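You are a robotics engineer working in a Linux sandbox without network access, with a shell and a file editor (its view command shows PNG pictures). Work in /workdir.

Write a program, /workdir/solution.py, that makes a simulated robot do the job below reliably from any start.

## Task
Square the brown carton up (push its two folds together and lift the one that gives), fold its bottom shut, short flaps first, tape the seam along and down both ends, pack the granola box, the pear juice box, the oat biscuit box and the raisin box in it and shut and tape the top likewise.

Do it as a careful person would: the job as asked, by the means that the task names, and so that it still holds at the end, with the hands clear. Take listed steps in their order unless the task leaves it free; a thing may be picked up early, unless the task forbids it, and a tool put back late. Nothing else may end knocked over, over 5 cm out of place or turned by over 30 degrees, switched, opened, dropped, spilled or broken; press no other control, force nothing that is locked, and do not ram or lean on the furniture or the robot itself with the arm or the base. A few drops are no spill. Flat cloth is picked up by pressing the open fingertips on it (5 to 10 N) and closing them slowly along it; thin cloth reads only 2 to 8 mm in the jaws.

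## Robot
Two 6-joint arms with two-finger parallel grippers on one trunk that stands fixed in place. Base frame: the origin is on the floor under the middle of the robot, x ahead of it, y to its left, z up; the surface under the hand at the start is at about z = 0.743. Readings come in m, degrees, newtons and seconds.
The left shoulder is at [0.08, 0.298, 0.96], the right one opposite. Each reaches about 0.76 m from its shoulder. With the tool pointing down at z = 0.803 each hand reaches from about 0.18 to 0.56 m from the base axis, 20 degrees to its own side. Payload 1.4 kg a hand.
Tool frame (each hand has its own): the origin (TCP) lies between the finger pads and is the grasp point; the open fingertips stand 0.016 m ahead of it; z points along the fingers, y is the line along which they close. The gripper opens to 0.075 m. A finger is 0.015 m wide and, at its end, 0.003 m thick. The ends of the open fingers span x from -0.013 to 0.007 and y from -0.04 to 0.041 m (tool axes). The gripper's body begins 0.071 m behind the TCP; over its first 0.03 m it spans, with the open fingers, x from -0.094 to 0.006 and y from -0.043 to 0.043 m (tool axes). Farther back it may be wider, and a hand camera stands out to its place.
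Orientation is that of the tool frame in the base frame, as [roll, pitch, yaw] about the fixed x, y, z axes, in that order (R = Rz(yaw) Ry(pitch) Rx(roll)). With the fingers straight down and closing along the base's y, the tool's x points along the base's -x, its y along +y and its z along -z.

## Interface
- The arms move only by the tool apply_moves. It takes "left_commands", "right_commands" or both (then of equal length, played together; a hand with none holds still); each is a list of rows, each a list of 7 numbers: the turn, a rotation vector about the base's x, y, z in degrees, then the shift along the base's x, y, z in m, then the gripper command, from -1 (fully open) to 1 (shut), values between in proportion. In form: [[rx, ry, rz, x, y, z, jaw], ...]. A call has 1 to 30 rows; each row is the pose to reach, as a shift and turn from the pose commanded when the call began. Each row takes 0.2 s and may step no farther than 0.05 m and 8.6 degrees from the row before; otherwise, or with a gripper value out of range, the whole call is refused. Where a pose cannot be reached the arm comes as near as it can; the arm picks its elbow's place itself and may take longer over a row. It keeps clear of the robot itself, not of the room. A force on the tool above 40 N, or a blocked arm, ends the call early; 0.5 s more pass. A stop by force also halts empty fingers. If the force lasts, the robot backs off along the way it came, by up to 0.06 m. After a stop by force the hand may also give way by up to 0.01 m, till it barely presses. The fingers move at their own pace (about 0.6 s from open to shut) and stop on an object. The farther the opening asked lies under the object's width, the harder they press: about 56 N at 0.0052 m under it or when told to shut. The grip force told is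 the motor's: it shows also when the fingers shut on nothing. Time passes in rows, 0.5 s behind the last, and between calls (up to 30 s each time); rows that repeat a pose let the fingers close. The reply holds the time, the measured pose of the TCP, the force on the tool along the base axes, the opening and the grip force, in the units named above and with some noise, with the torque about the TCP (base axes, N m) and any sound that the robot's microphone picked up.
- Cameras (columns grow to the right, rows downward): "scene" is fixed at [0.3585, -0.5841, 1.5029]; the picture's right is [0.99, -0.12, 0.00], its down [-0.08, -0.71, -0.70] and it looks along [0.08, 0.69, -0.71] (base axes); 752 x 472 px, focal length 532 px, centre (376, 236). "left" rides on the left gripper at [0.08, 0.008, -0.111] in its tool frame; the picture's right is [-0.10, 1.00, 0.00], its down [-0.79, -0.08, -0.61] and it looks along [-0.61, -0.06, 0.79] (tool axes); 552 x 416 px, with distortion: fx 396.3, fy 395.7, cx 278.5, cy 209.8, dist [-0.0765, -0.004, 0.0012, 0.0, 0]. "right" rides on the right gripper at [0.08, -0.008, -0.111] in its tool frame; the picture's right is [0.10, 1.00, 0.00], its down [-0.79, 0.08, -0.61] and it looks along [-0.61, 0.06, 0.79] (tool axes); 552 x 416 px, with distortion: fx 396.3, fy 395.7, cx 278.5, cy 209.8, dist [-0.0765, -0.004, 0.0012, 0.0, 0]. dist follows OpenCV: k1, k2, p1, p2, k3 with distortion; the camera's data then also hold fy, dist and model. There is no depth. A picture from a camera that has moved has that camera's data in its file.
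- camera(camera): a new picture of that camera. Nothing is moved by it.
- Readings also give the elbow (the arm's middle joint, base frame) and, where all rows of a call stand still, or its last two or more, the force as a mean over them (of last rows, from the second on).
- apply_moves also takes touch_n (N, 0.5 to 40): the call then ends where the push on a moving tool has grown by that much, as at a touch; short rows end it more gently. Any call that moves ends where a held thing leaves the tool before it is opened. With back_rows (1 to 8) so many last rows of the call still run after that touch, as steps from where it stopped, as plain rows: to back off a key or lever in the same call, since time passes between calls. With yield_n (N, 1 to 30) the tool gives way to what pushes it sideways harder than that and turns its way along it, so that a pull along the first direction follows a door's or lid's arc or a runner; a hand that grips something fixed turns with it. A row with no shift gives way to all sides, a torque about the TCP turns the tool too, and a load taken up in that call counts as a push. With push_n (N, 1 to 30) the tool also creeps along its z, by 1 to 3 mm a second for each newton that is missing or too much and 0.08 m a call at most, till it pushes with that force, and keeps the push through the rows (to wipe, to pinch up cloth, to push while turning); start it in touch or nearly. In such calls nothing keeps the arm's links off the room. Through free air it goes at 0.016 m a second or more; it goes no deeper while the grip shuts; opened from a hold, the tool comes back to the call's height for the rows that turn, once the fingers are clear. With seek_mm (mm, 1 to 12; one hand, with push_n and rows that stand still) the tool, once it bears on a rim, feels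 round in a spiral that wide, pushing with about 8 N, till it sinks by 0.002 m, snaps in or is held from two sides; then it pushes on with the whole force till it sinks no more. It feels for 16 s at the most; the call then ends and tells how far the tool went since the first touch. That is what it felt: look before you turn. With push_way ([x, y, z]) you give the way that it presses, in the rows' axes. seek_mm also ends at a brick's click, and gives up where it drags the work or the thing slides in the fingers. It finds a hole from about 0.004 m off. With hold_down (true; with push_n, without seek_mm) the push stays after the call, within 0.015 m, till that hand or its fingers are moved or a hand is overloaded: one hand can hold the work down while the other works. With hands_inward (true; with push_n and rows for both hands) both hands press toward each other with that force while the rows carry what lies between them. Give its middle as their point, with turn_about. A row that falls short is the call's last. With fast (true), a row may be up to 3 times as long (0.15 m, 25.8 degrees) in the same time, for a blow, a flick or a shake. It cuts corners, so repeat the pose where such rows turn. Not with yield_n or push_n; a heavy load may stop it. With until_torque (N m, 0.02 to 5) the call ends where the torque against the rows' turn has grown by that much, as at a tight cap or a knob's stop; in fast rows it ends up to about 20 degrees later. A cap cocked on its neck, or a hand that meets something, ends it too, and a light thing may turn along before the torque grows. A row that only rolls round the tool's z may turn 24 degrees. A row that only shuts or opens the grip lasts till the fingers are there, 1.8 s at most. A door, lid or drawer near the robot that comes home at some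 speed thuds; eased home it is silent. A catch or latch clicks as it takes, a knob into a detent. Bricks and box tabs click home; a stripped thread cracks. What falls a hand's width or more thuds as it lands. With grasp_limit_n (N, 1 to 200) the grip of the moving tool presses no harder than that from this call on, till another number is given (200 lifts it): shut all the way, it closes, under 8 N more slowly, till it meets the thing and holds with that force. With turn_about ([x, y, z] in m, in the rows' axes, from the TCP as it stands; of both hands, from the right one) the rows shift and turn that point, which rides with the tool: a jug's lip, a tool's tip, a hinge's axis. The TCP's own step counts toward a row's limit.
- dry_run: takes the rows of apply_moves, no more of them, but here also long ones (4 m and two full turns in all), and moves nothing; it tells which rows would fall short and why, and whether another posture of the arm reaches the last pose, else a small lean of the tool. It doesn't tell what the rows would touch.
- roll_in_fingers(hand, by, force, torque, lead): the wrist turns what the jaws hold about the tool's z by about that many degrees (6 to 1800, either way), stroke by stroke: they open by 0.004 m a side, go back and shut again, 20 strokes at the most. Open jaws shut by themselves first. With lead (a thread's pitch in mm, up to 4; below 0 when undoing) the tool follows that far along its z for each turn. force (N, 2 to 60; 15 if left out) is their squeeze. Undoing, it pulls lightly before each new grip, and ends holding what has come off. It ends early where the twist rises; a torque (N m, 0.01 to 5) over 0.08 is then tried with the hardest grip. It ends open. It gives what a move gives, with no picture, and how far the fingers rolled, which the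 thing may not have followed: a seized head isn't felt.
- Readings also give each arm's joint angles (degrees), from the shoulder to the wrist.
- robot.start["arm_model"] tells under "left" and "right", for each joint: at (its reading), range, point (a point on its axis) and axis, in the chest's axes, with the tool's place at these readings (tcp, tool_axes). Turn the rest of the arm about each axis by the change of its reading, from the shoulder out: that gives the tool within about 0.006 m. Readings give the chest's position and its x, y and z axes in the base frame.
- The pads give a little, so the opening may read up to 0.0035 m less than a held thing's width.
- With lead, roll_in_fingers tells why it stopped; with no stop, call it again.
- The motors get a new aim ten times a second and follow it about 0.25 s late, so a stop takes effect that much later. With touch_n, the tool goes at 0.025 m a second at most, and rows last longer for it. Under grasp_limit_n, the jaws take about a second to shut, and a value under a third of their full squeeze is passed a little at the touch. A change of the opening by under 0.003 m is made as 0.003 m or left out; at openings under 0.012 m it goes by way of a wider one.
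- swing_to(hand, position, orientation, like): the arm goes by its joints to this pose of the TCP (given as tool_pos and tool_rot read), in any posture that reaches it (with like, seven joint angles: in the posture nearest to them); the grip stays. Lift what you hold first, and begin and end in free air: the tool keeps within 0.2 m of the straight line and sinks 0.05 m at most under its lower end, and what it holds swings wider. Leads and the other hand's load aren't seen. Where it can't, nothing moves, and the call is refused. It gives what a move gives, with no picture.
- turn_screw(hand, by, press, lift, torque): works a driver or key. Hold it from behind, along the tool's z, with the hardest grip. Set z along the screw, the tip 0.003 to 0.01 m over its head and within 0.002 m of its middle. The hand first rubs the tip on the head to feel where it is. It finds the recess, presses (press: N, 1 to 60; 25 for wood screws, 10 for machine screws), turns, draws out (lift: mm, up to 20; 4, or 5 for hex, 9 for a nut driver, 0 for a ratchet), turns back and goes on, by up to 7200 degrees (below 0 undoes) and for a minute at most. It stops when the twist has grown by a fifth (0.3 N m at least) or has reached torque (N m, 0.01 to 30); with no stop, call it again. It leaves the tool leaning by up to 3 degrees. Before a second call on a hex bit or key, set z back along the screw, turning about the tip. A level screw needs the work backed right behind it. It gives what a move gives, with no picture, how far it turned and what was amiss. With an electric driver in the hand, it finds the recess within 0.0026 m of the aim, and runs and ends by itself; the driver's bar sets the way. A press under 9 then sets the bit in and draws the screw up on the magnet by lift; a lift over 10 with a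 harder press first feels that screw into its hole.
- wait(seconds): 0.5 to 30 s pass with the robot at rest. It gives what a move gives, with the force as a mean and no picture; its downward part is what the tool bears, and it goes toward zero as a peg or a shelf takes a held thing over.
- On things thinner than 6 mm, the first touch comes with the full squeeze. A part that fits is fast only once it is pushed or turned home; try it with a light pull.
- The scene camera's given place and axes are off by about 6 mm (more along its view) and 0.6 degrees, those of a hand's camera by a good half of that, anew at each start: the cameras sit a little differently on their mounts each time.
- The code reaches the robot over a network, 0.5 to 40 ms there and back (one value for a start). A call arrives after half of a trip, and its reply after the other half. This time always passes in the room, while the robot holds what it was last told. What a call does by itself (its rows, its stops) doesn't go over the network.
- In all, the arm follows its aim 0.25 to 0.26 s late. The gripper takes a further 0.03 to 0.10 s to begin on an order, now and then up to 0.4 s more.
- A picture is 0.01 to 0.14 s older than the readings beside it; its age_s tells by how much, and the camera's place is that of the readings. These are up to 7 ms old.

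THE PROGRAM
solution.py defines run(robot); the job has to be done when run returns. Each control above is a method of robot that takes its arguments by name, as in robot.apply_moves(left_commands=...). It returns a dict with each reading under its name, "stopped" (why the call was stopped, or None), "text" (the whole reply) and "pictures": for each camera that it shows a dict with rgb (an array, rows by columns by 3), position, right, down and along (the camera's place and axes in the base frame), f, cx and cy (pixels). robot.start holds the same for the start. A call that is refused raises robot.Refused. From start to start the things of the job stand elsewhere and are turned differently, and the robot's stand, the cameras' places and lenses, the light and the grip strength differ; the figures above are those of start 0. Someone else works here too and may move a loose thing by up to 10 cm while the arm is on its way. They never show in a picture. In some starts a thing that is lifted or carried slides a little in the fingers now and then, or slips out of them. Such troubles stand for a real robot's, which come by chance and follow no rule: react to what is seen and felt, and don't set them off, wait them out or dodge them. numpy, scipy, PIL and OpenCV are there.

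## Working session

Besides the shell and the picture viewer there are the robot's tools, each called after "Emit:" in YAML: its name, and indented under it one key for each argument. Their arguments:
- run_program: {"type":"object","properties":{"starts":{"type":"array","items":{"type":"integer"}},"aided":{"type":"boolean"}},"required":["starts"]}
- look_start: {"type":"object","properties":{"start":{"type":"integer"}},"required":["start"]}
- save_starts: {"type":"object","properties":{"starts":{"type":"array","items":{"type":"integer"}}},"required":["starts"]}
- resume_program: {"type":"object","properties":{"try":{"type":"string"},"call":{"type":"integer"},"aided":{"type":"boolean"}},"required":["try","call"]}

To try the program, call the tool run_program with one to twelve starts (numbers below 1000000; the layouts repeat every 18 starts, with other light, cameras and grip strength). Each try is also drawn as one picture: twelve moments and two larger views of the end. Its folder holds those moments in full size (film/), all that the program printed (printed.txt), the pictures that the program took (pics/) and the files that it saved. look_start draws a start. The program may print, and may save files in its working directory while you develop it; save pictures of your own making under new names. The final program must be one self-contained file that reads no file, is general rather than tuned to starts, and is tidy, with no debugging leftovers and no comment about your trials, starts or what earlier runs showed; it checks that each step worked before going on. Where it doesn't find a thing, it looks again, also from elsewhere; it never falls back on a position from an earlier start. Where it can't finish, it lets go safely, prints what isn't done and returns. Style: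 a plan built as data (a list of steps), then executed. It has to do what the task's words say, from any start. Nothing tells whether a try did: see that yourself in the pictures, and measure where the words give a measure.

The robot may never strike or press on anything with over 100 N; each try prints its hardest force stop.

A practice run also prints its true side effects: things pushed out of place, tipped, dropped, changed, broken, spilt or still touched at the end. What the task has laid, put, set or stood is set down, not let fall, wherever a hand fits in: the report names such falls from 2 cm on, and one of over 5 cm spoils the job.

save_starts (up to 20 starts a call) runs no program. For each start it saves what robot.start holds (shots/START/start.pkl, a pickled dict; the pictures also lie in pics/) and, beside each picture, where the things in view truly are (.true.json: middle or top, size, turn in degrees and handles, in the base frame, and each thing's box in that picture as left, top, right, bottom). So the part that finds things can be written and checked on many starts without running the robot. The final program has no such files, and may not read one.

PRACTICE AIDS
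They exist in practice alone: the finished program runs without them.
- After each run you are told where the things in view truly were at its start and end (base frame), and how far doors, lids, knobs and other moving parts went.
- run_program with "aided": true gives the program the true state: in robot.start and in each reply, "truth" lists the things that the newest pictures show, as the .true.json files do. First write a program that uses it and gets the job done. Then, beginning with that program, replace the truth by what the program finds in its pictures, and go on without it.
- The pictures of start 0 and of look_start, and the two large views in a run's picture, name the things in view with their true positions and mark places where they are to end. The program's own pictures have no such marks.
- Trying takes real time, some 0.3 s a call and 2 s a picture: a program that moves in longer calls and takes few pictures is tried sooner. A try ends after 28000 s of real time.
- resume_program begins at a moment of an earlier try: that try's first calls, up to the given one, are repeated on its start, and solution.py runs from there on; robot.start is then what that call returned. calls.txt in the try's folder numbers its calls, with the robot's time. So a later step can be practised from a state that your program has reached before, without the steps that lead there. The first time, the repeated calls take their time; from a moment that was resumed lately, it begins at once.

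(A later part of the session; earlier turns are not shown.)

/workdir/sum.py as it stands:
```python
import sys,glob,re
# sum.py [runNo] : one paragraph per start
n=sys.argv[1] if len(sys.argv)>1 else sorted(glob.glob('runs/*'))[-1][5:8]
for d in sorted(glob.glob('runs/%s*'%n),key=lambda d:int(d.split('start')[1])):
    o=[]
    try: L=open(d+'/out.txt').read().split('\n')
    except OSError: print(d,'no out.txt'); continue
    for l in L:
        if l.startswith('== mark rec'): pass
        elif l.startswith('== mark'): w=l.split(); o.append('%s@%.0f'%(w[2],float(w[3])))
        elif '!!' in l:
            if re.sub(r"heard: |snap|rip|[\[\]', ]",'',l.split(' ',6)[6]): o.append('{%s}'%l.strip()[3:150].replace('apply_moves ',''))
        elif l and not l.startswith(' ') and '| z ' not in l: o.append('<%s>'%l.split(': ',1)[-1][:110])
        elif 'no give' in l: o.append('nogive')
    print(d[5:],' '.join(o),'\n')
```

Emit:
run_program:
  starts: [11,209,212,218,219,220,221,222,223,224,225,226]
  aided: true

```text
start 11: the program ran to its end; ended at 2845 s after 1457 calls; force stops 0; side effects: none; picture: runs/122_start11/film.png
truly, at the start (base frame, m): brown carton middle [0.353, -0.126, 0.75], turned -149.0 degrees; granola box middle [0.69, 0.018, 0.767], turned 14.0 degrees; brown carton inside top [0.33, -0.088, 0.837], turned -149.0 degrees; pear juice box middle [0.363, 0.12, 0.767], turned -122.0 degrees; oat biscuit box middle [0.633, -0.071, 0.764], turned -38.0 degrees; raisin box middle [0.49, 0.172, 0.761], turned -73.0 degrees; brown carton left wall middle [0.383, -0.108, 0.757], turned to 2.0 degrees (shut 90.0, open 0.0); brown carton front bottom flap middle [0.304, -0.046, 0.75], turned to 0.0 degrees (shut 90.0,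 open 0.0); brown carton left bottom flap middle [0.336, -0.031, 0.757], turned to 0.0 degrees (shut 90.0, open 0.0); brown carton back wall middle [0.208, -0.215, 0.76], turned to 178.0 degrees (shut 90.0, open 0.0); brown carton front top flap middle [0.402, -0.206, 0.75], turned to 0.0 degrees (shut 90.0, open 0.0); brown carton left top flap middle [0.43, -0.185, 0.757], turned to 0.0 degrees (shut 90.0, open 0.0); brown carton back bottom flap middle [0.159, -0.135, 0.76], turned to 0.0 degrees (shut 90.0, open 0.0); brown carton back top flap middle [0.257, -0.295, 0.76], turned to 0.0 degrees (shut 90.0, open 0.0); leaflet middle [0.538, -0.353, 0.881], turned -135.0 degrees
truly, at the end (base frame, m): brown carton middle [0.455, 0.087, 0.801], turned -25.0 degrees; red tape gun middle [0.181, -0.571, 0.778], turned -10.0 degrees; leaflet middle [0.543, -0.358, 0.881], turned -136.0 degrees
truly, parts that move: brown carton left wall turns from 90 (shut) to 0 (open) degrees: 2 at the start, 2 to 135 on the way, 89.5 at the end; brown carton front bottom flap turns from 90 (shut) to 0 (open) degrees: 0 at the start, -3.5 to 90.3 on the way, 90 at the end; brown carton left bottom flap turns from 90 (shut) to 0 (open) degrees: 0 at the start, -0.7 to 106.4 on the way, 89.7 at the end; brown carton back wall turns from 90 (shut) to 0 (open) degrees: 178 at the start, 45 to 178 on the way, 90.5 at the end; brown carton front top flap turns from 90 (shut) to 0 (open) degrees: 0 at the start, -7.7 to 90.3 on the way, 89.9 at the end; brown carton left top flap turns from 90 (shut) to 0 (open) degrees: 0 at the start, -0.7 to 106.5 on the way, 89.9 at the end; brown carton back bottom flap turns from 90 (shut) to 0 (open) degrees: 0 at the start, -8.7 to 90.3 on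 the way, 90 at the end; brown carton back top flap turns from 90 (shut) to 0 (open) degrees: 0 at the start, -0.5 to 90.3 on the way, 90.2 at the end

start 209: the program ran to its end; ended at 1733 s after 848 calls; force stops 0; side effects: none; picture: runs/122_start209/film.png
truly, at the start (base frame, m): brown carton middle [0.353, -0.126, 0.751], turned -149.0 degrees; granola box middle [0.69, 0.018, 0.767], turned 14.0 degrees; brown carton inside top [0.33, -0.088, 0.838], turned -149.0 degrees; pear juice box middle [0.363, 0.12, 0.767], turned -122.0 degrees; oat biscuit box middle [0.633, -0.071, 0.764], turned -38.0 degrees; raisin box middle [0.49, 0.172, 0.761], turned -73.0 degrees; brown carton left wall middle [0.383, -0.108, 0.758], turned to 2.0 degrees (shut 90.0, open 0.0); brown carton back wall middle [0.208, -0.215, 0.761], turned to 178.0 degrees (shut 90.0, open 0.0); brown carton front top flap middle [0.402, -0.206, 0.751], turned to 0.0 degrees (shut 90.0, open 0.0); brown carton front bottom flap middle [0.304, -0.046, 0.751], turned to 0.0 degrees (shut 90.0, open 0.0); brown carton left top flap middle [0.43, -0.185, 0.758], turned to 0.0 degrees (shut 90.0, open 0.0); brown carton left bottom flap middle [0.336, -0.031, 0.758], turned to 0.0 degrees (shut 90.0, open 0.0); brown carton back top flap middle [0.257, -0.295, 0.761], turned to 0.0 degrees (shut 90.0, open 0.0); brown carton back bottom flap middle [0.159, -0.135, 0.761], turned to 0.0 degrees (shut 90.0, open 0.0); leaflet middle [0.538, -0.353, 0.882], turned -135.0 degrees
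truly, at the end (base frame, m): brown carton middle [0.454, 0.092, 0.802], turned -28.0 degrees; red tape gun middle [0.179, -0.574, 0.778], turned -10.0 degrees; leaflet middle [0.541, -0.357, 0.882], turned -137.0 degrees
truly, parts that move: brown carton left wall turns from 90 (shut) to 0 (open) degrees: 2 at the start, 2 to 135 on the way, 90 at the end; brown carton back wall turns from 90 (shut) to 0 (open) degrees: 178 at the start, 45 to 178 on the way, 90 at the end; brown carton front top flap turns from 90 (shut) to 0 (open) degrees: 0 at the start, -6.7 to 90.3 on the way, 90.1 at the end; brown carton front bottom flap turns from 90 (shut) to 0 (open) degrees: 0 at the start, -3.9 to 90.3 on the way, 90 at the end; brown carton left top flap turns from 90 (shut) to 0 (open) degrees: 0 at the start, -0.3 to 106.8 on the way, 89.9 at the end; brown carton left bottom flap turns from 90 (shut) to 0 (open) degrees: 0 at the start, -1 to 106.8 on the way, 89.7 at the end; brown carton back top flap turns from 90 (shut) to 0 (open) degrees: 0 at the start, -0.8 to 90.3 on the way, 90.2 at the end; brown carton back bottom flap turns from 90 (shut) to 0 (open) degrees: 0 at the start, -8.6 to 90.3 on the way, 90 at the end

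start 212: the program ran to its end; ended at 1206 s after 640 calls; force stops 0; side effects: none; picture: runs/122_start212/film.png
truly, at the start (base frame, m): brown carton middle [0.406, -0.132, 0.743], turned -104.0 degrees; granola box middle [0.365, 0.134, 0.76], turned 25.0 degrees; brown carton inside top [0.362, -0.121, 0.83], turned -104.0 degrees; pear juice box middle [0.308, 0.313, 0.76], turned 147.0 degrees; oat biscuit box middle [0.606, 0.206, 0.757], turned 83.0 degrees; raisin box middle [0.521, 0.278, 0.754], turned 93.0 degrees; brown carton left bottom flap middle [0.327, -0.076, 0.75], turned to 0.0 degrees (shut 90.0, open 0.0); brown carton front bottom flap middle [0.315, -0.109, 0.743], turned to 0.0 degrees (shut 90.0, open 0.0); brown carton left wall middle [0.414, -0.098, 0.75], turned to 2.0 degrees (shut 90.0, open 0.0); brown carton left top flap middle [0.502, -0.121, 0.75], turned to 0.0 degrees (shut 90.0, open 0.0); brown carton back bottom flap middle [0.272, -0.274, 0.753], turned to 0.0 degrees (shut 90.0, open 0.0); brown carton front top flap middle [0.497, -0.156, 0.743], turned to 0.0 degrees (shut 90.0, open 0.0); brown carton back wall middle [0.363, -0.297, 0.753], turned to 178.0 degrees (shut 90.0, open 0.0); brown carton right bottom flap middle [0.267, -0.309, 0.746], turned to -0.0 degrees (shut 90.0, open 0.0); brown carton right wall middle [0.355, -0.331, 0.746], turned to 2.0 degrees (shut 90.0, open 0.0); brown carton back top flap middle [0.454, -0.32, 0.753], turned to 0.0 degrees (shut 90.0, open 0.0)
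truly, at the end (base frame, m): brown carton middle [0.489, -0.092, 0.794], turned -44.0 degrees; brown carton back wall middle [0.368, -0.217, 0.794], turned to 90.3 degrees (shut 90.0, open 0.0); brown carton back top flap middle [0.398, -0.186, 0.844], turned to 90.2 degrees (shut 90.0, open 0.0); brown carton right top flap middle [0.485, -0.209, 0.841], turned to 89.9 degrees (shut 90.0, open 0.0)
truly, parts that move: brown carton left bottom flap turns from 90 (shut) to 0 (open) degrees: 0 at the start, -0.5 to 106.5 on the way, 89.7 at the end; brown carton front bottom flap turns from 90 (shut) to 0 (open) degrees: 0 at the start, -0.9 to 90.3 on the way, 90 at the end; brown carton left wall turns from 90 (shut) to 0 (open) degrees: 2 at the start, 2 to 135 on the way, 89.7 at the end; brown carton left top flap turns from 90 (shut) to 0 (open) degrees: 0 at the start, -0.7 to 106.5 on the way, 89.9 at the end; brown carton back bottom flap turns from 90 (shut) to 0 (open) degrees: 0 at the start, -8.2 to 90.3 on the way, 90 at the end; brown carton front top flap turns from 90 (shut) to 0 (open) degrees: 0 at the start, -8.3 to 90.3 on the way, 90.1 at the end; brown carton back wall turns from 90 (shut) to 0 (open) degrees: 178 at the start, 45 to 178 on the way, 90.3 at the end; brown carton right bottom flap turns from 90 (shut) to 0 (open) degrees: -0 at the start, -0 to 106.3 on the way, 89.7 at the end

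start 218: the program ran to its end; ended at 1221 s after 654 calls; force stops 0; side effects: none; picture: runs/122_start218/film.png
truly, at the start (base frame, m): brown carton middle [0.471, -0.153, 0.732], turned -104.0 degrees; granola box middle [0.475, 0.088, 0.748], turned 45.0 degrees; brown carton inside top [0.428, -0.142, 0.819], turned -104.0 degrees; pear juice box middle [0.465, 0.225, 0.748], turned -29.0 degrees; oat biscuit box middle [0.628, 0.03, 0.745], turned 21.0 degrees; raisin box middle [0.616, 0.145, 0.742], turned 98.0 degrees; brown carton front bottom flap middle [0.38, -0.131, 0.732], turned to 0.0 degrees (shut 90.0, open 0.0); brown carton left bottom flap middle [0.392, -0.098, 0.739], turned to 0.0 degrees (shut 90.0, open 0.0); brown carton back bottom flap middle [0.34, -0.296, 0.742], turned to 0.0 degrees (shut 90.0, open 0.0); brown carton right bottom flap middle [0.335, -0.331, 0.735], turned to -0.0 degrees (shut 90.0, open 0.0); brown carton left wall middle [0.48, -0.119, 0.739], turned to 2.0 degrees (shut 90.0, open 0.0); brown carton back wall middle [0.431, -0.318, 0.742], turned to 178.0 degrees (shut 90.0, open 0.0); brown carton right wall middle [0.423, -0.352, 0.735], turned to 2.0 degrees (shut 90.0, open 0.0); brown carton left top flap middle [0.567, -0.14, 0.739], turned to 0.0 degrees (shut 90.0, open 0.0); brown carton front top flap middle [0.562, -0.175, 0.732], turned to 0.0 degrees (shut 90.0, open 0.0); brown carton back top flap middle [0.522, -0.34, 0.742], turned to 0.0 degrees (shut 90.0, open 0.0)
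truly, at the end (base frame, m): brown carton middle [0.494, -0.092, 0.783], turned -47.0 degrees; brown carton back wall middle [0.367, -0.21, 0.783], turned to 90.3 degrees (shut 90.0, open 0.0); brown carton back top flap middle [0.399, -0.181, 0.833], turned to 90.2 degrees (shut 90.0, open 0.0)
truly, parts that move: brown carton front bottom flap turns from 90 (shut) to 0 (open) degrees: 0 at the start, 0 to 90.3 on the way, 90 at the end; brown carton left bottom flap turns from 90 (shut) to 0 (open) degrees: 0 at the start, 0 to 106.1 on the way, 89.7 at the end; brown carton back bottom flap turns from 90 (shut) to 0 (open) degrees: 0 at the start, -8.3 to 90.3 on the way, 90 at the end; brown carton right bottom flap turns from 90 (shut) to 0 (open) degrees: -0 at the start, -0 to 106.9 on the way, 89.7 at the end; brown carton left wall turns from 90 (shut) to 0 (open) degrees: 2 at the start, 2 to 135 on the way, 89.7 at the end; brown carton back wall turns from 90 (shut) to 0 (open) degrees: 178 at the start, 45 to 178 on the way, 90.3 at the end; brown carton right wall turns from 90 (shut) to 0 (open) degrees: 2 at the start, 2 to 135 on the way, 89.7 at the end; brown carton left top flap turns from 90 (shut) to 0 (open) degrees: 0 at the start, 0 to 107.3 on the way, 89.9 at the end

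start 219: the program ran to its end; ended at 1344 s after 713 calls; force stops 0; side effects: none; picture: runs/122_start219/film.png
truly, at the start (base frame, m): brown carton middle [0.467, -0.284, 0.737], turned -100.0 degrees; granola box middle [0.412, -0.007, 0.753], turned 172.0 degrees; brown carton inside top [0.423, -0.276, 0.824], turned -100.0 degrees; pear juice box middle [0.474, 0.119, 0.753], turned -103.0 degrees; oat biscuit box middle [0.646, -0.093, 0.75], turned 170.0 degrees; raisin box middle [0.539, -0.096, 0.747], turned -91.0 degrees; brown carton front bottom flap middle [0.374, -0.268, 0.737], turned to 0.0 degrees (shut 90.0, open 0.0); brown carton left bottom flap middle [0.384, -0.234, 0.744], turned to 0.0 degrees (shut 90.0, open 0.0); brown carton back bottom flap middle [0.345, -0.435, 0.747], turned to 0.0 degrees (shut 90.0, open 0.0); brown carton left wall middle [0.473, -0.249, 0.744], turned to 2.0 degrees (shut 90.0, open 0.0); brown carton back wall middle [0.438, -0.451, 0.747], turned to 178.0 degrees (shut 90.0, open 0.0); brown carton front top flap middle [0.559, -0.3, 0.737], turned to 0.0 degrees (shut 90.0, open 0.0); brown carton left top flap middle [0.561, -0.265, 0.744], turned to 0.0 degrees (shut 90.0, open 0.0); brown carton back top flap middle [0.53, -0.467, 0.747], turned to 0.0 degrees (shut 90.0, open 0.0)
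truly, at the end (base frame, m): brown carton middle [0.494, -0.091, 0.788], turned -47.0 degrees; brown carton back wall middle [0.367, -0.209, 0.788], turned to 90.3 degrees (shut 90.0, open 0.0); brown carton back top flap middle [0.399, -0.18, 0.838], turned to 90.2 degrees (shut 90.0, open 0.0)
truly, parts that move: brown carton front bottom flap turns from 90 (shut) to 0 (open) degrees: 0 at the start, 0 to 90.3 on the way, 90 at the end; brown carton left bottom flap turns from 90 (shut) to 0 (open) degrees: 0 at the start, -0.7 to 107.1 on the way, 89.7 at the end; brown carton back bottom flap turns from 90 (shut) to 0 (open) degrees: 0 at the start, -8.9 to 90.3 on the way, 90 at the end; brown carton left wall turns from 90 (shut) to 0 (open) degrees: 2 at the start, 2 to 135 on the way, 89.7 at the end; brown carton back wall turns from 90 (shut) to 0 (open) degrees: 178 at the start, 45 to 178 on the way, 90.3 at the end; brown carton front top flap turns from 90 (shut) to 0 (open) degrees: 0 at the start, -9.1 to 90.3 on the way, 90.1 at the end; brown carton left top flap turns from 90 (shut) to 0 (open) degrees: 0 at the start, -2.2 to 106.5 on the way, 89.9 at the end; brown carton back top flap turns from 90 (shut) to 0 (open) degrees: 0 at the start, -2.2 to 90.3 on the way, 90.2 at the end

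start 220: the program ran to its end; ended at 1563 s after 879 calls; force stops 0; side effects: none; picture: runs/122_start220/film.png
truly, at the start (base frame, m): granola box middle [0.441, -0.017, 0.759], turned -67.0 degrees; brown carton inside top [0.462, -0.29, 0.829], turned -80.0 degrees; pear juice box middle [0.522, 0.103, 0.759], turned -131.0 degrees; oat biscuit box middle [0.594, -0.067, 0.756], turned 130.0 degrees; raisin box middle [0.649, 0.049, 0.753], turned -95.0 degrees; brown carton left bottom flap middle [0.411, -0.264, 0.75], turned to 0.0 degrees (shut 90.0, open 0.0); brown carton front bottom flap middle [0.413, -0.299, 0.743], turned to 0.0 degrees (shut 90.0, open 0.0); brown carton left wall middle [0.499, -0.248, 0.75], turned to 2.0 degrees (shut 90.0, open 0.0); brown carton back bottom flap middle [0.443, -0.466, 0.752], turned to 0.0 degrees (shut 90.0, open 0.0); brown carton left top flap middle [0.588, -0.232, 0.75], turned to 0.0 degrees (shut 90.0, open 0.0); brown carton front top flap middle [0.598, -0.265, 0.743], turned to 0.0 degrees (shut 90.0, open 0.0); brown carton right bottom flap middle [0.453, -0.5, 0.746], turned to -0.0 degrees (shut 90.0, open 0.0); brown carton back wall middle [0.536, -0.449, 0.752], turned to 178.0 degrees (shut 90.0, open 0.0); brown carton right wall middle [0.542, -0.484, 0.746], turned to 2.0 degrees (shut 90.0, open 0.0); brown carton back top flap middle [0.628, -0.433, 0.752], turned to 0.0 degrees (shut 90.0, open 0.0)
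truly, at the end (base frame, m): brown carton middle [0.489, -0.088, 0.793], turned -44.0 degrees; brown carton back wall middle [0.37, -0.215, 0.793], turned to 90.4 degrees (shut 90.0, open 0.0); brown carton back top flap middle [0.4, -0.183, 0.844], turned to 90.2 degrees (shut 90.0, open 0.0)
truly, parts that move: brown carton left bottom flap turns from 90 (shut) to 0 (open) degrees: 0 at the start, 0 to 107.2 on the way, 89.7 at the end; brown carton front bottom flap turns from 90 (shut) to 0 (open) degrees: 0 at the start, -0.9 to 90.3 on the way, 90.1 at the end; brown carton left wall turns from 90 (shut) to 0 (open) degrees: 2 at the start, 2 to 135 on the way, 89.6 at the end; brown carton back bottom flap turns from 90 (shut) to 0 (open) degrees: 0 at the start, -8.5 to 90.3 on the way, 90 at the end; brown carton left top flap turns from 90 (shut) to 0 (open) degrees: 0 at the start, -3.4 to 106.6 on the way, 90 at the end; brown carton front top flap turns from 90 (shut) to 0 (open) degrees: 0 at the start, -8.6 to 90.3 on the way, 90.3 at the end; brown carton right bottom flap turns from 90 (shut) to 0 (open) degrees: -0 at the start, -0 to 106.9 on the way, 89.7 at the end; brown carton back wall turns from 90 (shut) to 0 (open) degrees: 178 at the start, 45 to 178 on the way, 90.4 at the end

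start 221: the program ran to its end; ended at 1220 s after 645 calls; force stops 0; side effects: none; picture: runs/122_start221/film.png
truly, at the start (base frame, m): brown carton middle [0.393, -0.09, 0.75], turned -101.0 degrees; granola box middle [0.386, 0.098, 0.767], turned -99.0 degrees; brown carton inside top [0.349, -0.082, 0.837], turned -101.0 degrees; pear juice box middle [0.446, 0.242, 0.767], turned 100.0 degrees; oat biscuit box middle [0.621, 0.114, 0.764], turned -109.0 degrees; raisin box middle [0.544, 0.251, 0.761], turned 103.0 degrees; brown carton left bottom flap middle [0.311, -0.039, 0.757], turned to 0.0 degrees (shut 90.0, open 0.0); brown carton front bottom flap middle [0.301, -0.073, 0.75], turned to 0.0 degrees (shut 90.0, open 0.0); brown carton left wall middle [0.4, -0.056, 0.757], turned to 2.0 degrees (shut 90.0, open 0.0); brown carton back bottom flap middle [0.27, -0.24, 0.76], turned to 0.0 degrees (shut 90.0, open 0.0); brown carton back wall middle [0.362, -0.257, 0.76], turned to 178.0 degrees (shut 90.0, open 0.0); brown carton left top flap middle [0.488, -0.072, 0.757], turned to 0.0 degrees (shut 90.0, open 0.0); brown carton front top flap middle [0.486, -0.108, 0.75], turned to 0.0 degrees (shut 90.0, open 0.0); brown carton right bottom flap middle [0.267, -0.275, 0.753], turned to -0.0 degrees (shut 90.0, open 0.0); brown carton right wall middle [0.356, -0.292, 0.753], turned to 2.0 degrees (shut 90.0, open 0.0); brown carton back top flap middle [0.454, -0.275, 0.76], turned to 0.0 degrees (shut 90.0, open 0.0)
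truly, at the end (base frame, m): brown carton middle [0.5, -0.089, 0.801], turned -50.0 degrees; red tape gun middle [0.329, -0.526, 0.778], turned 0.0 degrees; brown carton back wall middle [0.366, -0.201, 0.801], turned to 90.1 degrees (shut 90.0, open 0.0); brown carton back top flap middle [0.4, -0.173, 0.851], turned to 90.2 degrees (shut 90.0, open 0.0)
truly, parts that move: brown carton left bottom flap turns from 90 (shut) to 0 (open) degrees: 0 at the start, -1.3 to 106.9 on the way, 89.7 at the end; brown carton front bottom flap turns from 90 (shut) to 0 (open) degrees: 0 at the start, -2.9 to 90.3 on the way, 90 at the end; brown carton left wall turns from 90 (shut) to 0 (open) degrees: 2 at the start, 2 to 135 on the way, 89.9 at the end; brown carton back bottom flap turns from 90 (shut) to 0 (open) degrees: 0 at the start, -8.1 to 90.3 on the way, 90 at the end; brown carton back wall turns from 90 (shut) to 0 (open) degrees: 178 at the start, 45 to 178 on the way, 90.1 at the end; brown carton left top flap turns from 90 (shut) to 0 (open) degrees: 0 at the start, 0 to 107.6 on the way, 90 at the end; brown carton front top flap turns from 90 (shut) to 0 (open) degrees: 0 at the start, -7.2 to 90.3 on the way, 90.3 at the end; brown carton right bottom flap turns from 90 (shut) to 0 (open) degrees: -0 at the start, -0.5 to 106.6 on the way, 89.7 at the end

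start 222: the program ran to its end; ended at 1257 s after 633 calls; force stops 1, the hardest at 40 N; side effects: none; picture: runs/122_start222/film.png
truly, at the start (base frame, m): brown carton middle [0.402, -0.086, 0.737], turned -83.0 degrees; granola box middle [0.474, 0.134, 0.753], turned 169.0 degrees; brown carton inside top [0.358, -0.092, 0.823], turned -83.0 degrees; pear juice box middle [0.35, 0.105, 0.753], turned 166.0 degrees; oat biscuit box middle [0.487, 0.322, 0.75], turned -23.0 degrees; raisin box middle [0.331, 0.196, 0.747], turned 13.0 degrees; brown carton left bottom flap middle [0.308, -0.063, 0.744], turned to 0.0 degrees (shut 90.0, open 0.0); brown carton front bottom flap middle [0.309, -0.098, 0.737], turned to 0.0 degrees (shut 90.0, open 0.0); brown carton left wall middle [0.398, -0.051, 0.744], turned to 2.0 degrees (shut 90.0, open 0.0); brown carton back bottom flap middle [0.33, -0.266, 0.746], turned to 0.0 degrees (shut 90.0, open 0.0); brown carton left top flap middle [0.487, -0.04, 0.744], turned to 0.0 degrees (shut 90.0, open 0.0); brown carton front top flap middle [0.495, -0.074, 0.737], turned to 0.0 degrees (shut 90.0, open 0.0); brown carton back wall middle [0.423, -0.255, 0.746], turned to 178.0 degrees (shut 90.0, open 0.0); brown carton right bottom flap middle [0.338, -0.301, 0.74], turned to -0.0 degrees (shut 90.0, open 0.0); brown carton right wall middle [0.428, -0.29, 0.74], turned to 2.0 degrees (shut 90.0, open 0.0); brown carton back top flap middle [0.516, -0.243, 0.746], turned to 0.0 degrees (shut 90.0, open 0.0)
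truly, at the end (base frame, m): brown carton middle [0.494, -0.089, 0.787], turned -47.0 degrees; brown carton back wall middle [0.368, -0.208, 0.787], turned to 90.2 degrees (shut 90.0, open 0.0); brown carton back top flap middle [0.4, -0.179, 0.838], turned to 90.2 degrees (shut 90.0, open 0.0)
truly, parts that move: brown carton left bottom flap turns from 90 (shut) to 0 (open) degrees: 0 at the start, -0.8 to 106.4 on the way, 89.7 at the end; brown carton front bottom flap turns from 90 (shut) to 0 (open) degrees: 0 at the start, 0 to 90.3 on the way, 90 at the end; brown carton left wall turns from 90 (shut) to 0 (open) degrees: 2 at the start, 2 to 135 on the way, 89.8 at the end; brown carton back bottom flap turns from 90 (shut) to 0 (open) degrees: 0 at the start, -8.8 to 90.3 on the way, 90 at the end; brown carton left top flap turns from 90 (shut) to 0 (open) degrees: 0 at the start, 0 to 105.7 on the way, 89.9 at the end; brown carton front top flap turns from 90 (shut) to 0 (open) degrees: 0 at the start, -9.3 to 90.3 on the way, 89.9 at the end; brown carton back wall turns from 90 (shut) to 0 (open) degrees: 178 at the start, 45 to 178 on the way, 90.2 at the end; brown carton right bottom flap turns from 90 (shut) to 0 (open) degrees: -0 at the start, -0 to 106.4 on the way, 89.7 at the end

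start 223: the program ran to its end; ended at 1380 s after 726 calls; force stops 0; side effects: none; picture: runs/122_start223/film.png
truly, at the start (base frame, m): brown carton middle [0.374, -0.223, 0.744], turned -72.0 degrees; granola box middle [0.455, 0.072, 0.76], turned 160.0 degrees; brown carton inside top [0.332, -0.237, 0.831], turned -72.0 degrees; pear juice box middle [0.431, 0.187, 0.76], turned 52.0 degrees; oat biscuit box middle [0.611, 0.049, 0.757], turned 30.0 degrees; raisin box middle [0.744, 0.069, 0.754], turned 168.0 degrees; brown carton left wall middle [0.363, -0.189, 0.751], turned to 2.0 degrees (shut 90.0, open 0.0); brown carton left bottom flap middle [0.278, -0.218, 0.751], turned to 0.0 degrees (shut 90.0, open 0.0); brown carton front bottom flap middle [0.285, -0.252, 0.744], turned to 0.0 degrees (shut 90.0, open 0.0); brown carton left top flap middle [0.448, -0.161, 0.751], turned to 0.0 degrees (shut 90.0, open 0.0); brown carton front top flap middle [0.463, -0.193, 0.744], turned to 0.0 degrees (shut 90.0, open 0.0); brown carton back wall middle [0.428, -0.384, 0.754], turned to 178.0 degrees (shut 90.0, open 0.0); brown carton back bottom flap middle [0.339, -0.413, 0.754], turned to 0.0 degrees (shut 90.0, open 0.0); brown carton back top flap middle [0.517, -0.354, 0.754], turned to 0.0 degrees (shut 90.0, open 0.0); brown carton right wall middle [0.439, -0.418, 0.747], turned to 2.0 degrees (shut 90.0, open 0.0); brown carton right bottom flap middle [0.353, -0.446, 0.747], turned to -0.0 degrees (shut 90.0, open 0.0)
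truly, at the end (base frame, m): brown carton middle [0.49, -0.087, 0.795], turned -43.0 degrees; brown carton back wall middle [0.372, -0.215, 0.795], turned to 90.1 degrees (shut 90.0, open 0.0); brown carton back top flap middle [0.401, -0.183, 0.845], turned to 90.2 degrees (shut 90.0, open 0.0); red tape gun middle [0.428, -0.605, 0.771], turned 10.0 degrees
truly, parts that move: brown carton left wall turns from 90 (shut) to 0 (open) degrees: 2 at the start, 2 to 135 on the way, 89.9 at the end; brown carton left bottom flap turns from 90 (shut) to 0 (open) degrees: 0 at the start, -0.5 to 106.6 on the way, 89.7 at the end; brown carton front bottom flap turns from 90 (shut) to 0 (open) degrees: 0 at the start, -1.6 to 90.3 on the way, 90 at the end; brown carton left top flap turns from 90 (shut) to 0 (open) degrees: 0 at the start, 0 to 106.4 on the way, 90 at the end; brown carton front top flap turns from 90 (shut) to 0 (open) degrees: 0 at the start, -6.5 to 90.3 on the way, 90.3 at the end; brown carton back wall turns from 90 (shut) to 0 (open) degrees: 178 at the start, 45 to 178 on the way, 90.1 at the end; brown carton back bottom flap turns from 90 (shut) to 0 (open) degrees: 0 at the start, -9 to 90.3 on the way, 90 at the end; brown carton back top flap turns from 90 (shut) to 0 (open) degrees: 0 at the start, -0.1 to 90.3 on the way, 90.2 at the end

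start 224: the program ran to its end; ended at 1266 s after 685 calls; force stops 0; side effects: none; picture: runs/122_start224/film.png
truly, at the start (base frame, m): brown carton middle [0.52, -0.118, 0.739], turned -95.0 degrees; granola box middle [0.469, 0.092, 0.755], turned -4.0 degrees; brown carton inside top [0.475, -0.114, 0.826], turned -95.0 degrees; pear juice box middle [0.456, 0.198, 0.755], turned 29.0 degrees; oat biscuit box middle [0.599, 0.143, 0.752], turned -136.0 degrees; raisin box middle [0.708, 0.174, 0.749], turned 159.0 degrees; brown carton left bottom flap middle [0.433, -0.075, 0.746], turned to 0.0 degrees (shut 90.0, open 0.0); brown carton front bottom flap middle [0.426, -0.11, 0.739], turned to 0.0 degrees (shut 90.0, open 0.0); brown carton back bottom flap middle [0.411, -0.279, 0.749], turned to 0.0 degrees (shut 90.0, open 0.0); brown carton left wall middle [0.523, -0.084, 0.746], turned to 2.0 degrees (shut 90.0, open 0.0); brown carton right bottom flap middle [0.411, -0.314, 0.742], turned to -0.0 degrees (shut 90.0, open 0.0); brown carton back wall middle [0.504, -0.288, 0.749], turned to 178.0 degrees (shut 90.0, open 0.0); brown carton right wall middle [0.501, -0.323, 0.742], turned to 2.0 degrees (shut 90.0, open 0.0); brown carton left top flap middle [0.613, -0.092, 0.746], turned to 0.0 degrees (shut 90.0, open 0.0); brown carton front top flap middle [0.613, -0.127, 0.739], turned to 0.0 degrees (shut 90.0, open 0.0); brown carton back top flap middle [0.597, -0.296, 0.749], turned to 0.0 degrees (shut 90.0, open 0.0)
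truly, at the end (base frame, m): brown carton middle [0.485, -0.089, 0.79], turned -44.0 degrees; brown carton back wall middle [0.364, -0.213, 0.79], turned to 90.1 degrees (shut 90.0, open 0.0); brown carton back top flap middle [0.395, -0.182, 0.84], turned to 90.2 degrees (shut 90.0, open 0.0)
truly, parts that move: brown carton left bottom flap turns from 90 (shut) to 0 (open) degrees: 0 at the start, 0 to 105.8 on the way, 89.7 at the end; brown carton front bottom flap turns from 90 (shut) to 0 (open) degrees: 0 at the start, 0 to 90.3 on the way, 90 at the end; brown carton back bottom flap turns from 90 (shut) to 0 (open) degrees: 0 at the start, -8.5 to 90.3 on the way, 90 at the end; brown carton left wall turns from 90 (shut) to 0 (open) degrees: 2 at the start, 2 to 135 on the way, 89.9 at the end; brown carton right bottom flap turns from 90 (shut) to 0 (open) degrees: -0 at the start, -0 to 106 on the way, 89.7 at the end; brown carton back wall turns from 90 (shut) to 0 (open) degrees: 178 at the start, 45 to 178 on the way, 90.1 at the end; brown carton right wall turns from 90 (shut) to 0 (open) degrees: 2 at the start, 2 to 135 on the way, 89.9 at the end; brown carton left top flap turns from 90 (shut) to 0 (open) degrees: 0 at the start, 0 to 105.5 on the way, 90 at the end

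start 225: the program ran to its end; ended at 1320 s after 689 calls; force stops 0; side effects: none; picture: runs/122_start225/film.png
truly, at the start (base frame, m): brown carton middle [0.365, -0.075, 0.749], turned 9.0 degrees; granola box middle [0.4, 0.212, 0.765], turned 151.0 degrees; brown carton inside top [0.371, -0.119, 0.835], turned 9.0 degrees; pear juice box middle [0.235, 0.341, 0.765], turned -132.0 degrees; oat biscuit box middle [0.328, 0.377, 0.762], turned 97.0 degrees; raisin box middle [0.472, 0.366, 0.759], turned -48.0 degrees; brown carton left top flap middle [0.316, 0.009, 0.756], turned to 0.0 degrees (shut 90.0, open 0.0); brown carton left wall middle [0.33, -0.08, 0.756], turned to 2.0 degrees (shut 90.0, open 0.0); brown carton front top flap middle [0.351, 0.018, 0.749], turned to 0.0 degrees (shut 90.0, open 0.0); brown carton left bottom flap middle [0.343, -0.169, 0.756], turned to 0.0 degrees (shut 90.0, open 0.0); brown carton front bottom flap middle [0.379, -0.167, 0.749], turned to 0.0 degrees (shut 90.0, open 0.0); brown carton back wall middle [0.533, -0.049, 0.758], turned to 178.0 degrees (shut 90.0, open 0.0); brown carton back top flap middle [0.519, 0.044, 0.758], turned to 0.0 degrees (shut 90.0, open 0.0); brown carton back bottom flap middle [0.547, -0.142, 0.758], turned to 0.0 degrees (shut 90.0, open 0.0); brown carton right bottom flap middle [0.581, -0.133, 0.752], turned to 0.0 degrees (shut 90.0, open 0.0)
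truly, at the end (base frame, m): brown carton middle [0.493, -0.085, 0.799], turned -42.0 degrees; brown carton back wall middle [0.376, -0.214, 0.799], turned to 90.2 degrees (shut 90.0, open 0.0); brown carton back top flap middle [0.405, -0.182, 0.85], turned to 90.2 degrees (shut 90.0, open 0.0)
truly, parts that move: brown carton left top flap turns from 90 (shut) to 0 (open) degrees: 0 at the start, 0 to 107.2 on the way, 89.9 at the end; brown carton left wall turns from 90 (shut) to 0 (open) degrees: 2 at the start, 2 to 135 on the way, 89.8 at the end; brown carton front top flap turns from 90 (shut) to 0 (open) degrees: 0 at the start, -6.5 to 90.3 on the way, 90.1 at the end; brown carton left bottom flap turns from 90 (shut) to 0 (open) degrees: 0 at the start, -0.3 to 107.3 on the way, 89.7 at the end; brown carton front bottom flap turns from 90 (shut) to 0 (open) degrees: 0 at the start, -3 to 90.3 on the way, 90 at the end; brown carton back wall turns from 90 (shut) to 0 (open) degrees: 178 at the start, 45 to 178 on the way, 90.2 at the end; brown carton back top flap turns from 90 (shut) to 0 (open) degrees: 0 at the start, 0 to 90.3 on the way, 90.2 at the end; brown carton back bottom flap turns from 90 (shut) to 0 (open) degrees: 0 at the start, -9.4 to 90.3 on the way, 90 at the end

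start 226: the program ran to its end; ended at 648 s after 231 calls; force stops 1, the hardest at 58 N; side effects: none; picture: runs/122_start226/film.png
truly, at the start (base frame, m): brown carton middle [0.292, -0.184, 0.749], turned -139.0 degrees; granola box middle [0.416, -0.041, 0.765], turned 53.0 degrees; brown carton inside top [0.262, -0.15, 0.835], turned -139.0 degrees; pear juice box middle [0.483, 0.122, 0.765], turned -144.0 degrees; oat biscuit box middle [0.596, 0.081, 0.762], turned 132.0 degrees; raisin box middle [0.674, -0.039, 0.759], turned -155.0 degrees; brown carton left wall middle [0.318, -0.161, 0.756], turned to 2.0 degrees (shut 90.0, open 0.0); brown carton left bottom flap middle [0.259, -0.093, 0.756], turned to 0.0 degrees (shut 90.0, open 0.0); brown carton front bottom flap middle [0.23, -0.113, 0.749], turned to 0.0 degrees (shut 90.0, open 0.0); brown carton left top flap middle [0.378, -0.228, 0.756], turned to 0.0 degrees (shut 90.0, open 0.0); brown carton front top flap middle [0.354, -0.254, 0.749], turned to 0.0 degrees (shut 90.0, open 0.0); brown carton back wall middle [0.165, -0.296, 0.758], turned to 178.0 degrees (shut 90.0, open 0.0); brown carton back bottom flap middle [0.103, -0.226, 0.758], turned to 0.0 degrees (shut 90.0, open 0.0); brown carton back top flap middle [0.227, -0.366, 0.758], turned to 0.0 degrees (shut 90.0, open 0.0); leaflet middle [0.479, -0.524, 0.88], turned -139.0 degrees
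truly, at the end (base frame, m): brown carton middle [0.278, -0.143, 0.749], turned -132.0 degrees; granola box middle [0.577, -0.13, 0.765], turned 141.0 degrees; brown carton inside top [0.245, -0.114, 0.835], turned -132.0 degrees; pear juice box middle [0.6, -0.032, 0.765], turned 147.0 degrees; oat biscuit box middle [0.627, 0.108, 0.762], turned 162.0 degrees; raisin box middle [0.545, 0.232, 0.759], turned 142.0 degrees; brown carton back wall middle [0.164, -0.269, 0.758], turned to 178.0 degrees (shut 90.0, open 0.0); brown carton back bottom flap middle [0.095, -0.206, 0.758], turned to 0.0 degrees (shut 90.0, open 0.0); brown carton back top flap middle [0.234, -0.332, 0.758], turned to 0.0 degrees (shut 90.0, open 0.0); brown carton left wall middle [0.302, -0.117, 0.756], turned to 2.0 degrees (shut 90.0, open 0.0); brown carton front bottom flap middle [0.209, -0.08, 0.749], turned to 0.0 degrees (shut 90.0, open 0.0); brown carton front top flap middle [0.348, -0.206, 0.749], turned to 0.1 degrees (shut 90.0, open 0.0); brown carton left bottom flap middle [0.235, -0.057, 0.755], turned to 0.2 degrees (shut 90.0, open 0.0); brown carton left top flap middle [0.368, -0.178, 0.756], turned to 0.0 degrees (shut 90.0, open 0.0); red tape gun middle [-0.026, -0.49, 0.776], turned -39.0 degrees; leaflet middle [0.479, -0.524, 0.88], turned -139.0 degrees
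truly, parts that move: brown carton left wall turns from 90 (shut) to 0 (open) degrees: 2 at the start, 2 to 2 on the way, 2 at the end; brown carton left bottom flap turns from 90 (shut) to 0 (open) degrees: 0 at the start, 0 to 0.2 on the way, 0.2 at the end; brown carton front bottom flap turns from 90 (shut) to 0 (open) degrees: 0 at the start, 0 to 0 on the way, 0 at the end; brown carton left top flap turns from 90 (shut) to 0 (open) degrees: 0 at the start, 0 to 0 on the way, 0 at the end; brown carton front top flap turns from 90 (shut) to 0 (open) degrees: 0 at the start, 0 to 0.2 on the way, 0.1 at the end; brown carton back wall turns from 90 (shut) to 0 (open) degrees: 178 at the start, 178 to 178 on the way, 178 at the end; brown carton back bottom flap turns from 90 (shut) to 0 (open) degrees: 0 at the start, 0 to 0 on the way, 0 at the end; brown carton back top flap turns from 90 (shut) to 0 (open) degrees: 0 at the start, 0 to 0 on the way, 0 at the end
```

```bash
cd /workdir; python3 sum.py 122 | cut -c1-700; grep -h "inside #" runs/122*/out.txt | awk '{print $3, $NF}' | sort | tr '\n' ' '
```

```text
122_start11 survey@23 <there is no way to slide the carton> fail1@289 {320.0 ["right hand out of reach, approached as far as the arm can: row 13 (row 13: the arm would meet the robot's body; short by 0.024 } {323.2 ["right hand out of reach, approached as far as the arm can: row 3 (row 3: the arm would meet the robot's body; short by 0.009 m } {324.7 ["right hand out of reach, approached as far as the arm can: row 1 (row 1: the arm would meet the robot's body; short by 0.011 m } {326.3 ["right hand out of reach, approached as far as the arm can: row 1 (row 1: the arm would meet the robot's body; short by 0.015 m } {327.8 ["right hand out of reach, approached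 as far as the arm can: row 1 (row

122_start209 survey@23 {282.0 ["right hand out of reach, approached as far as the arm can: row 16 (row 16: the arm would meet the robot's body; short by 0.01 m} {316.4 ["right hand out of reach, approached as far as the arm can: row 12 (row 12: the arm would meet the robot's body; short by 0.009 } square@434 gun@434 stand@500 shorts@592 <a long flap springs back> fail1@722 longs@822 {909.3 ["right hand out of reach, approached as far as the arm can: row 5 (row 5: the arm would meet the robot's body; short by 0.01 m a} {910.8 ["right hand out of reach, approached as far as the arm can: row 1 (row 1: the arm would meet the robot's body; short by 0.018 m } tape@948 flip@1029 pack1@1107 pack2@11

122_start212 survey@20 square@106 gun@106 {124.1 ["right hand out of reach, approached as far as the arm can: row 1 (row 1: the arm can't take that pose from this posture; short } stand@132 shorts@229 longs@332 tape@476 flip@567 pack1@643 pack2@699 pack3@748 pack4@840 shorts2@951 longs2@1061 tape2@1176 home@1203 clear@1206 end@1206 

122_start218 survey@20 square@146 gun@146 stand@171 shorts@246 <a long flap springs back> fail1@351 longs@390 tape@534 flip@604 pack1@678 pack2@728 pack3@793 pack4@869 {956.5 ['stopped in row 3 (left hand): the held thing left the tool; the commanded pose is now the measured one']} shorts2@970 longs2@1075 tape2@1191 home@1218 clear@1221 end@1221 

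122_start219 survey@21 square@299 gun@299 stand@324 shorts@418 longs@525 tape@644 flip@740 pack1@816 <the pear juice box has been moved> fail1@825 pack2@892 pack3@941 pack4@1020 shorts2@1116 longs2@1222 tape2@1338 home@1338 clear@1344 end@1344 

122_start220 survey@21 <the raisin box has been moved> fail1@44 square@327 gun@327 stand@353 shorts@449 longs@552 tape@694 flip@763 pack1@846 pack2@930 pack3@1096 <the granola box has been moved> fail2@1143 pack4@1209 shorts2@1305 longs2@1413 tape2@1532 home@1560 clear@1563 end@1563 

122_start221 survey@22 square@137 gun@137 stand@164 {247.8 ['stopped in row 3 (right hand): the held thing left the tool; the commanded pose is now the measured one']} {248.6 swing_to ['stopped (left hand): the held thing left the tool; the commanded pose is now the measured one']} shorts@262 longs@369 tape@513 flip@582 pack1@661 pack2@713 pack3@761 pack4@852 shorts2@971 longs2@1076 tape2@1191 home@1217 clear@1220 end@1220 

122_start222 survey@23 {132.7 ['stopped in row 11 (left hand): the force on the tool passed its limit at 40 N (the readings are from after the stop); the comma} <the arms have stopped: stopped in row 11 (left hand): the force on the tool passed its limit at 40 N (the read> fail1@134 square@193 gun@193 stand@218 shorts@312 longs@420 tape@568 flip@667 pack1@744 pack2@802 pack3@859 pack4@912 shorts2@1007 longs2@1112 tape2@1228 home@1254 clear@1257 end@1257 

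122_start223 survey@21 square@216 gun@216 stand@241 shorts@334 longs@436 <the tape gun sits askew in the jaws> fail1@478 tape@647 flip@740 pack1@820 pack2@877 pack3@956 pack4@1037 shorts2@1131 longs2@1237 tape2@1351 home@1378 clear@1380 end@1380 

122_start224 survey@22 <the granola box has been moved> fail1@42 square@154 gun@154 stand@180 shorts@256 longs@367 tape@508 flip@576 pack1@648 pack2@701 pack3@820 pack4@901 shorts2@1013 longs2@1121 tape2@1236 home@1263 clear@1266 end@1266 

122_start225 survey@21 square@204 gun@204 stand@247 shorts@343 longs@446 tape@590 flip@687 pack1@767 pack2@820 pack3@870 pack4@978 shorts2@1074 longs2@1175 tape2@1291 home@1317 clear@1320 end@1320 

122_start226 survey@23 {240.1 ['stopped in row 13 (right hand): the force on the tool passed its limit at 58 N (the readings are from after the stop); the comm} <the arms have stopped: stopped in row 13 (right hand): the force on the tool passed its limit at 58 N (the rea> fail1@242 {316.7 ["left hand out of reach, approached as far as the arm can: row 14 (row 14: the arm would meet the robot's body; short by 0.006 m} {321.4 ["left hand out of reach, approached as far as the arm can: row 8 (row 8: the arm would meet the robot's body; short by 0.006 m a} {322.9 ["left hand out of reach, approached as far as the arm can: row 1 (row 1: the arm would meet the robot's body; short by 0.009 m a} {3

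granola 0.040 granola 0.048 granola 0.053 granola 0.059 granola 0.066 granola 0.067 granola 0.072 granola 0.075 granola 0.078 granola 0.083 granola 0.098 oat 0.000 oat 0.000 oat 0.005 oat 0.011 oat 0.014 oat 0.023 oat 0.056 oat 0.060 oat 0.065 oat 0.065 oat 0.069 pear 0.018 pear 0.018 pear 0.063 pear 0.065 pear 0.066 pear 0.067 pear 0.069 pear 0.071 pear 0.073 pear 0.075 pear 0.076 raisin 0.040 raisin 0.041 raisin 0.041 raisin 0.042 raisin 0.043 raisin 0.047 raisin 0.050 raisin 0.055 raisin 0.058 raisin 0.061 raisin 0.067 
```

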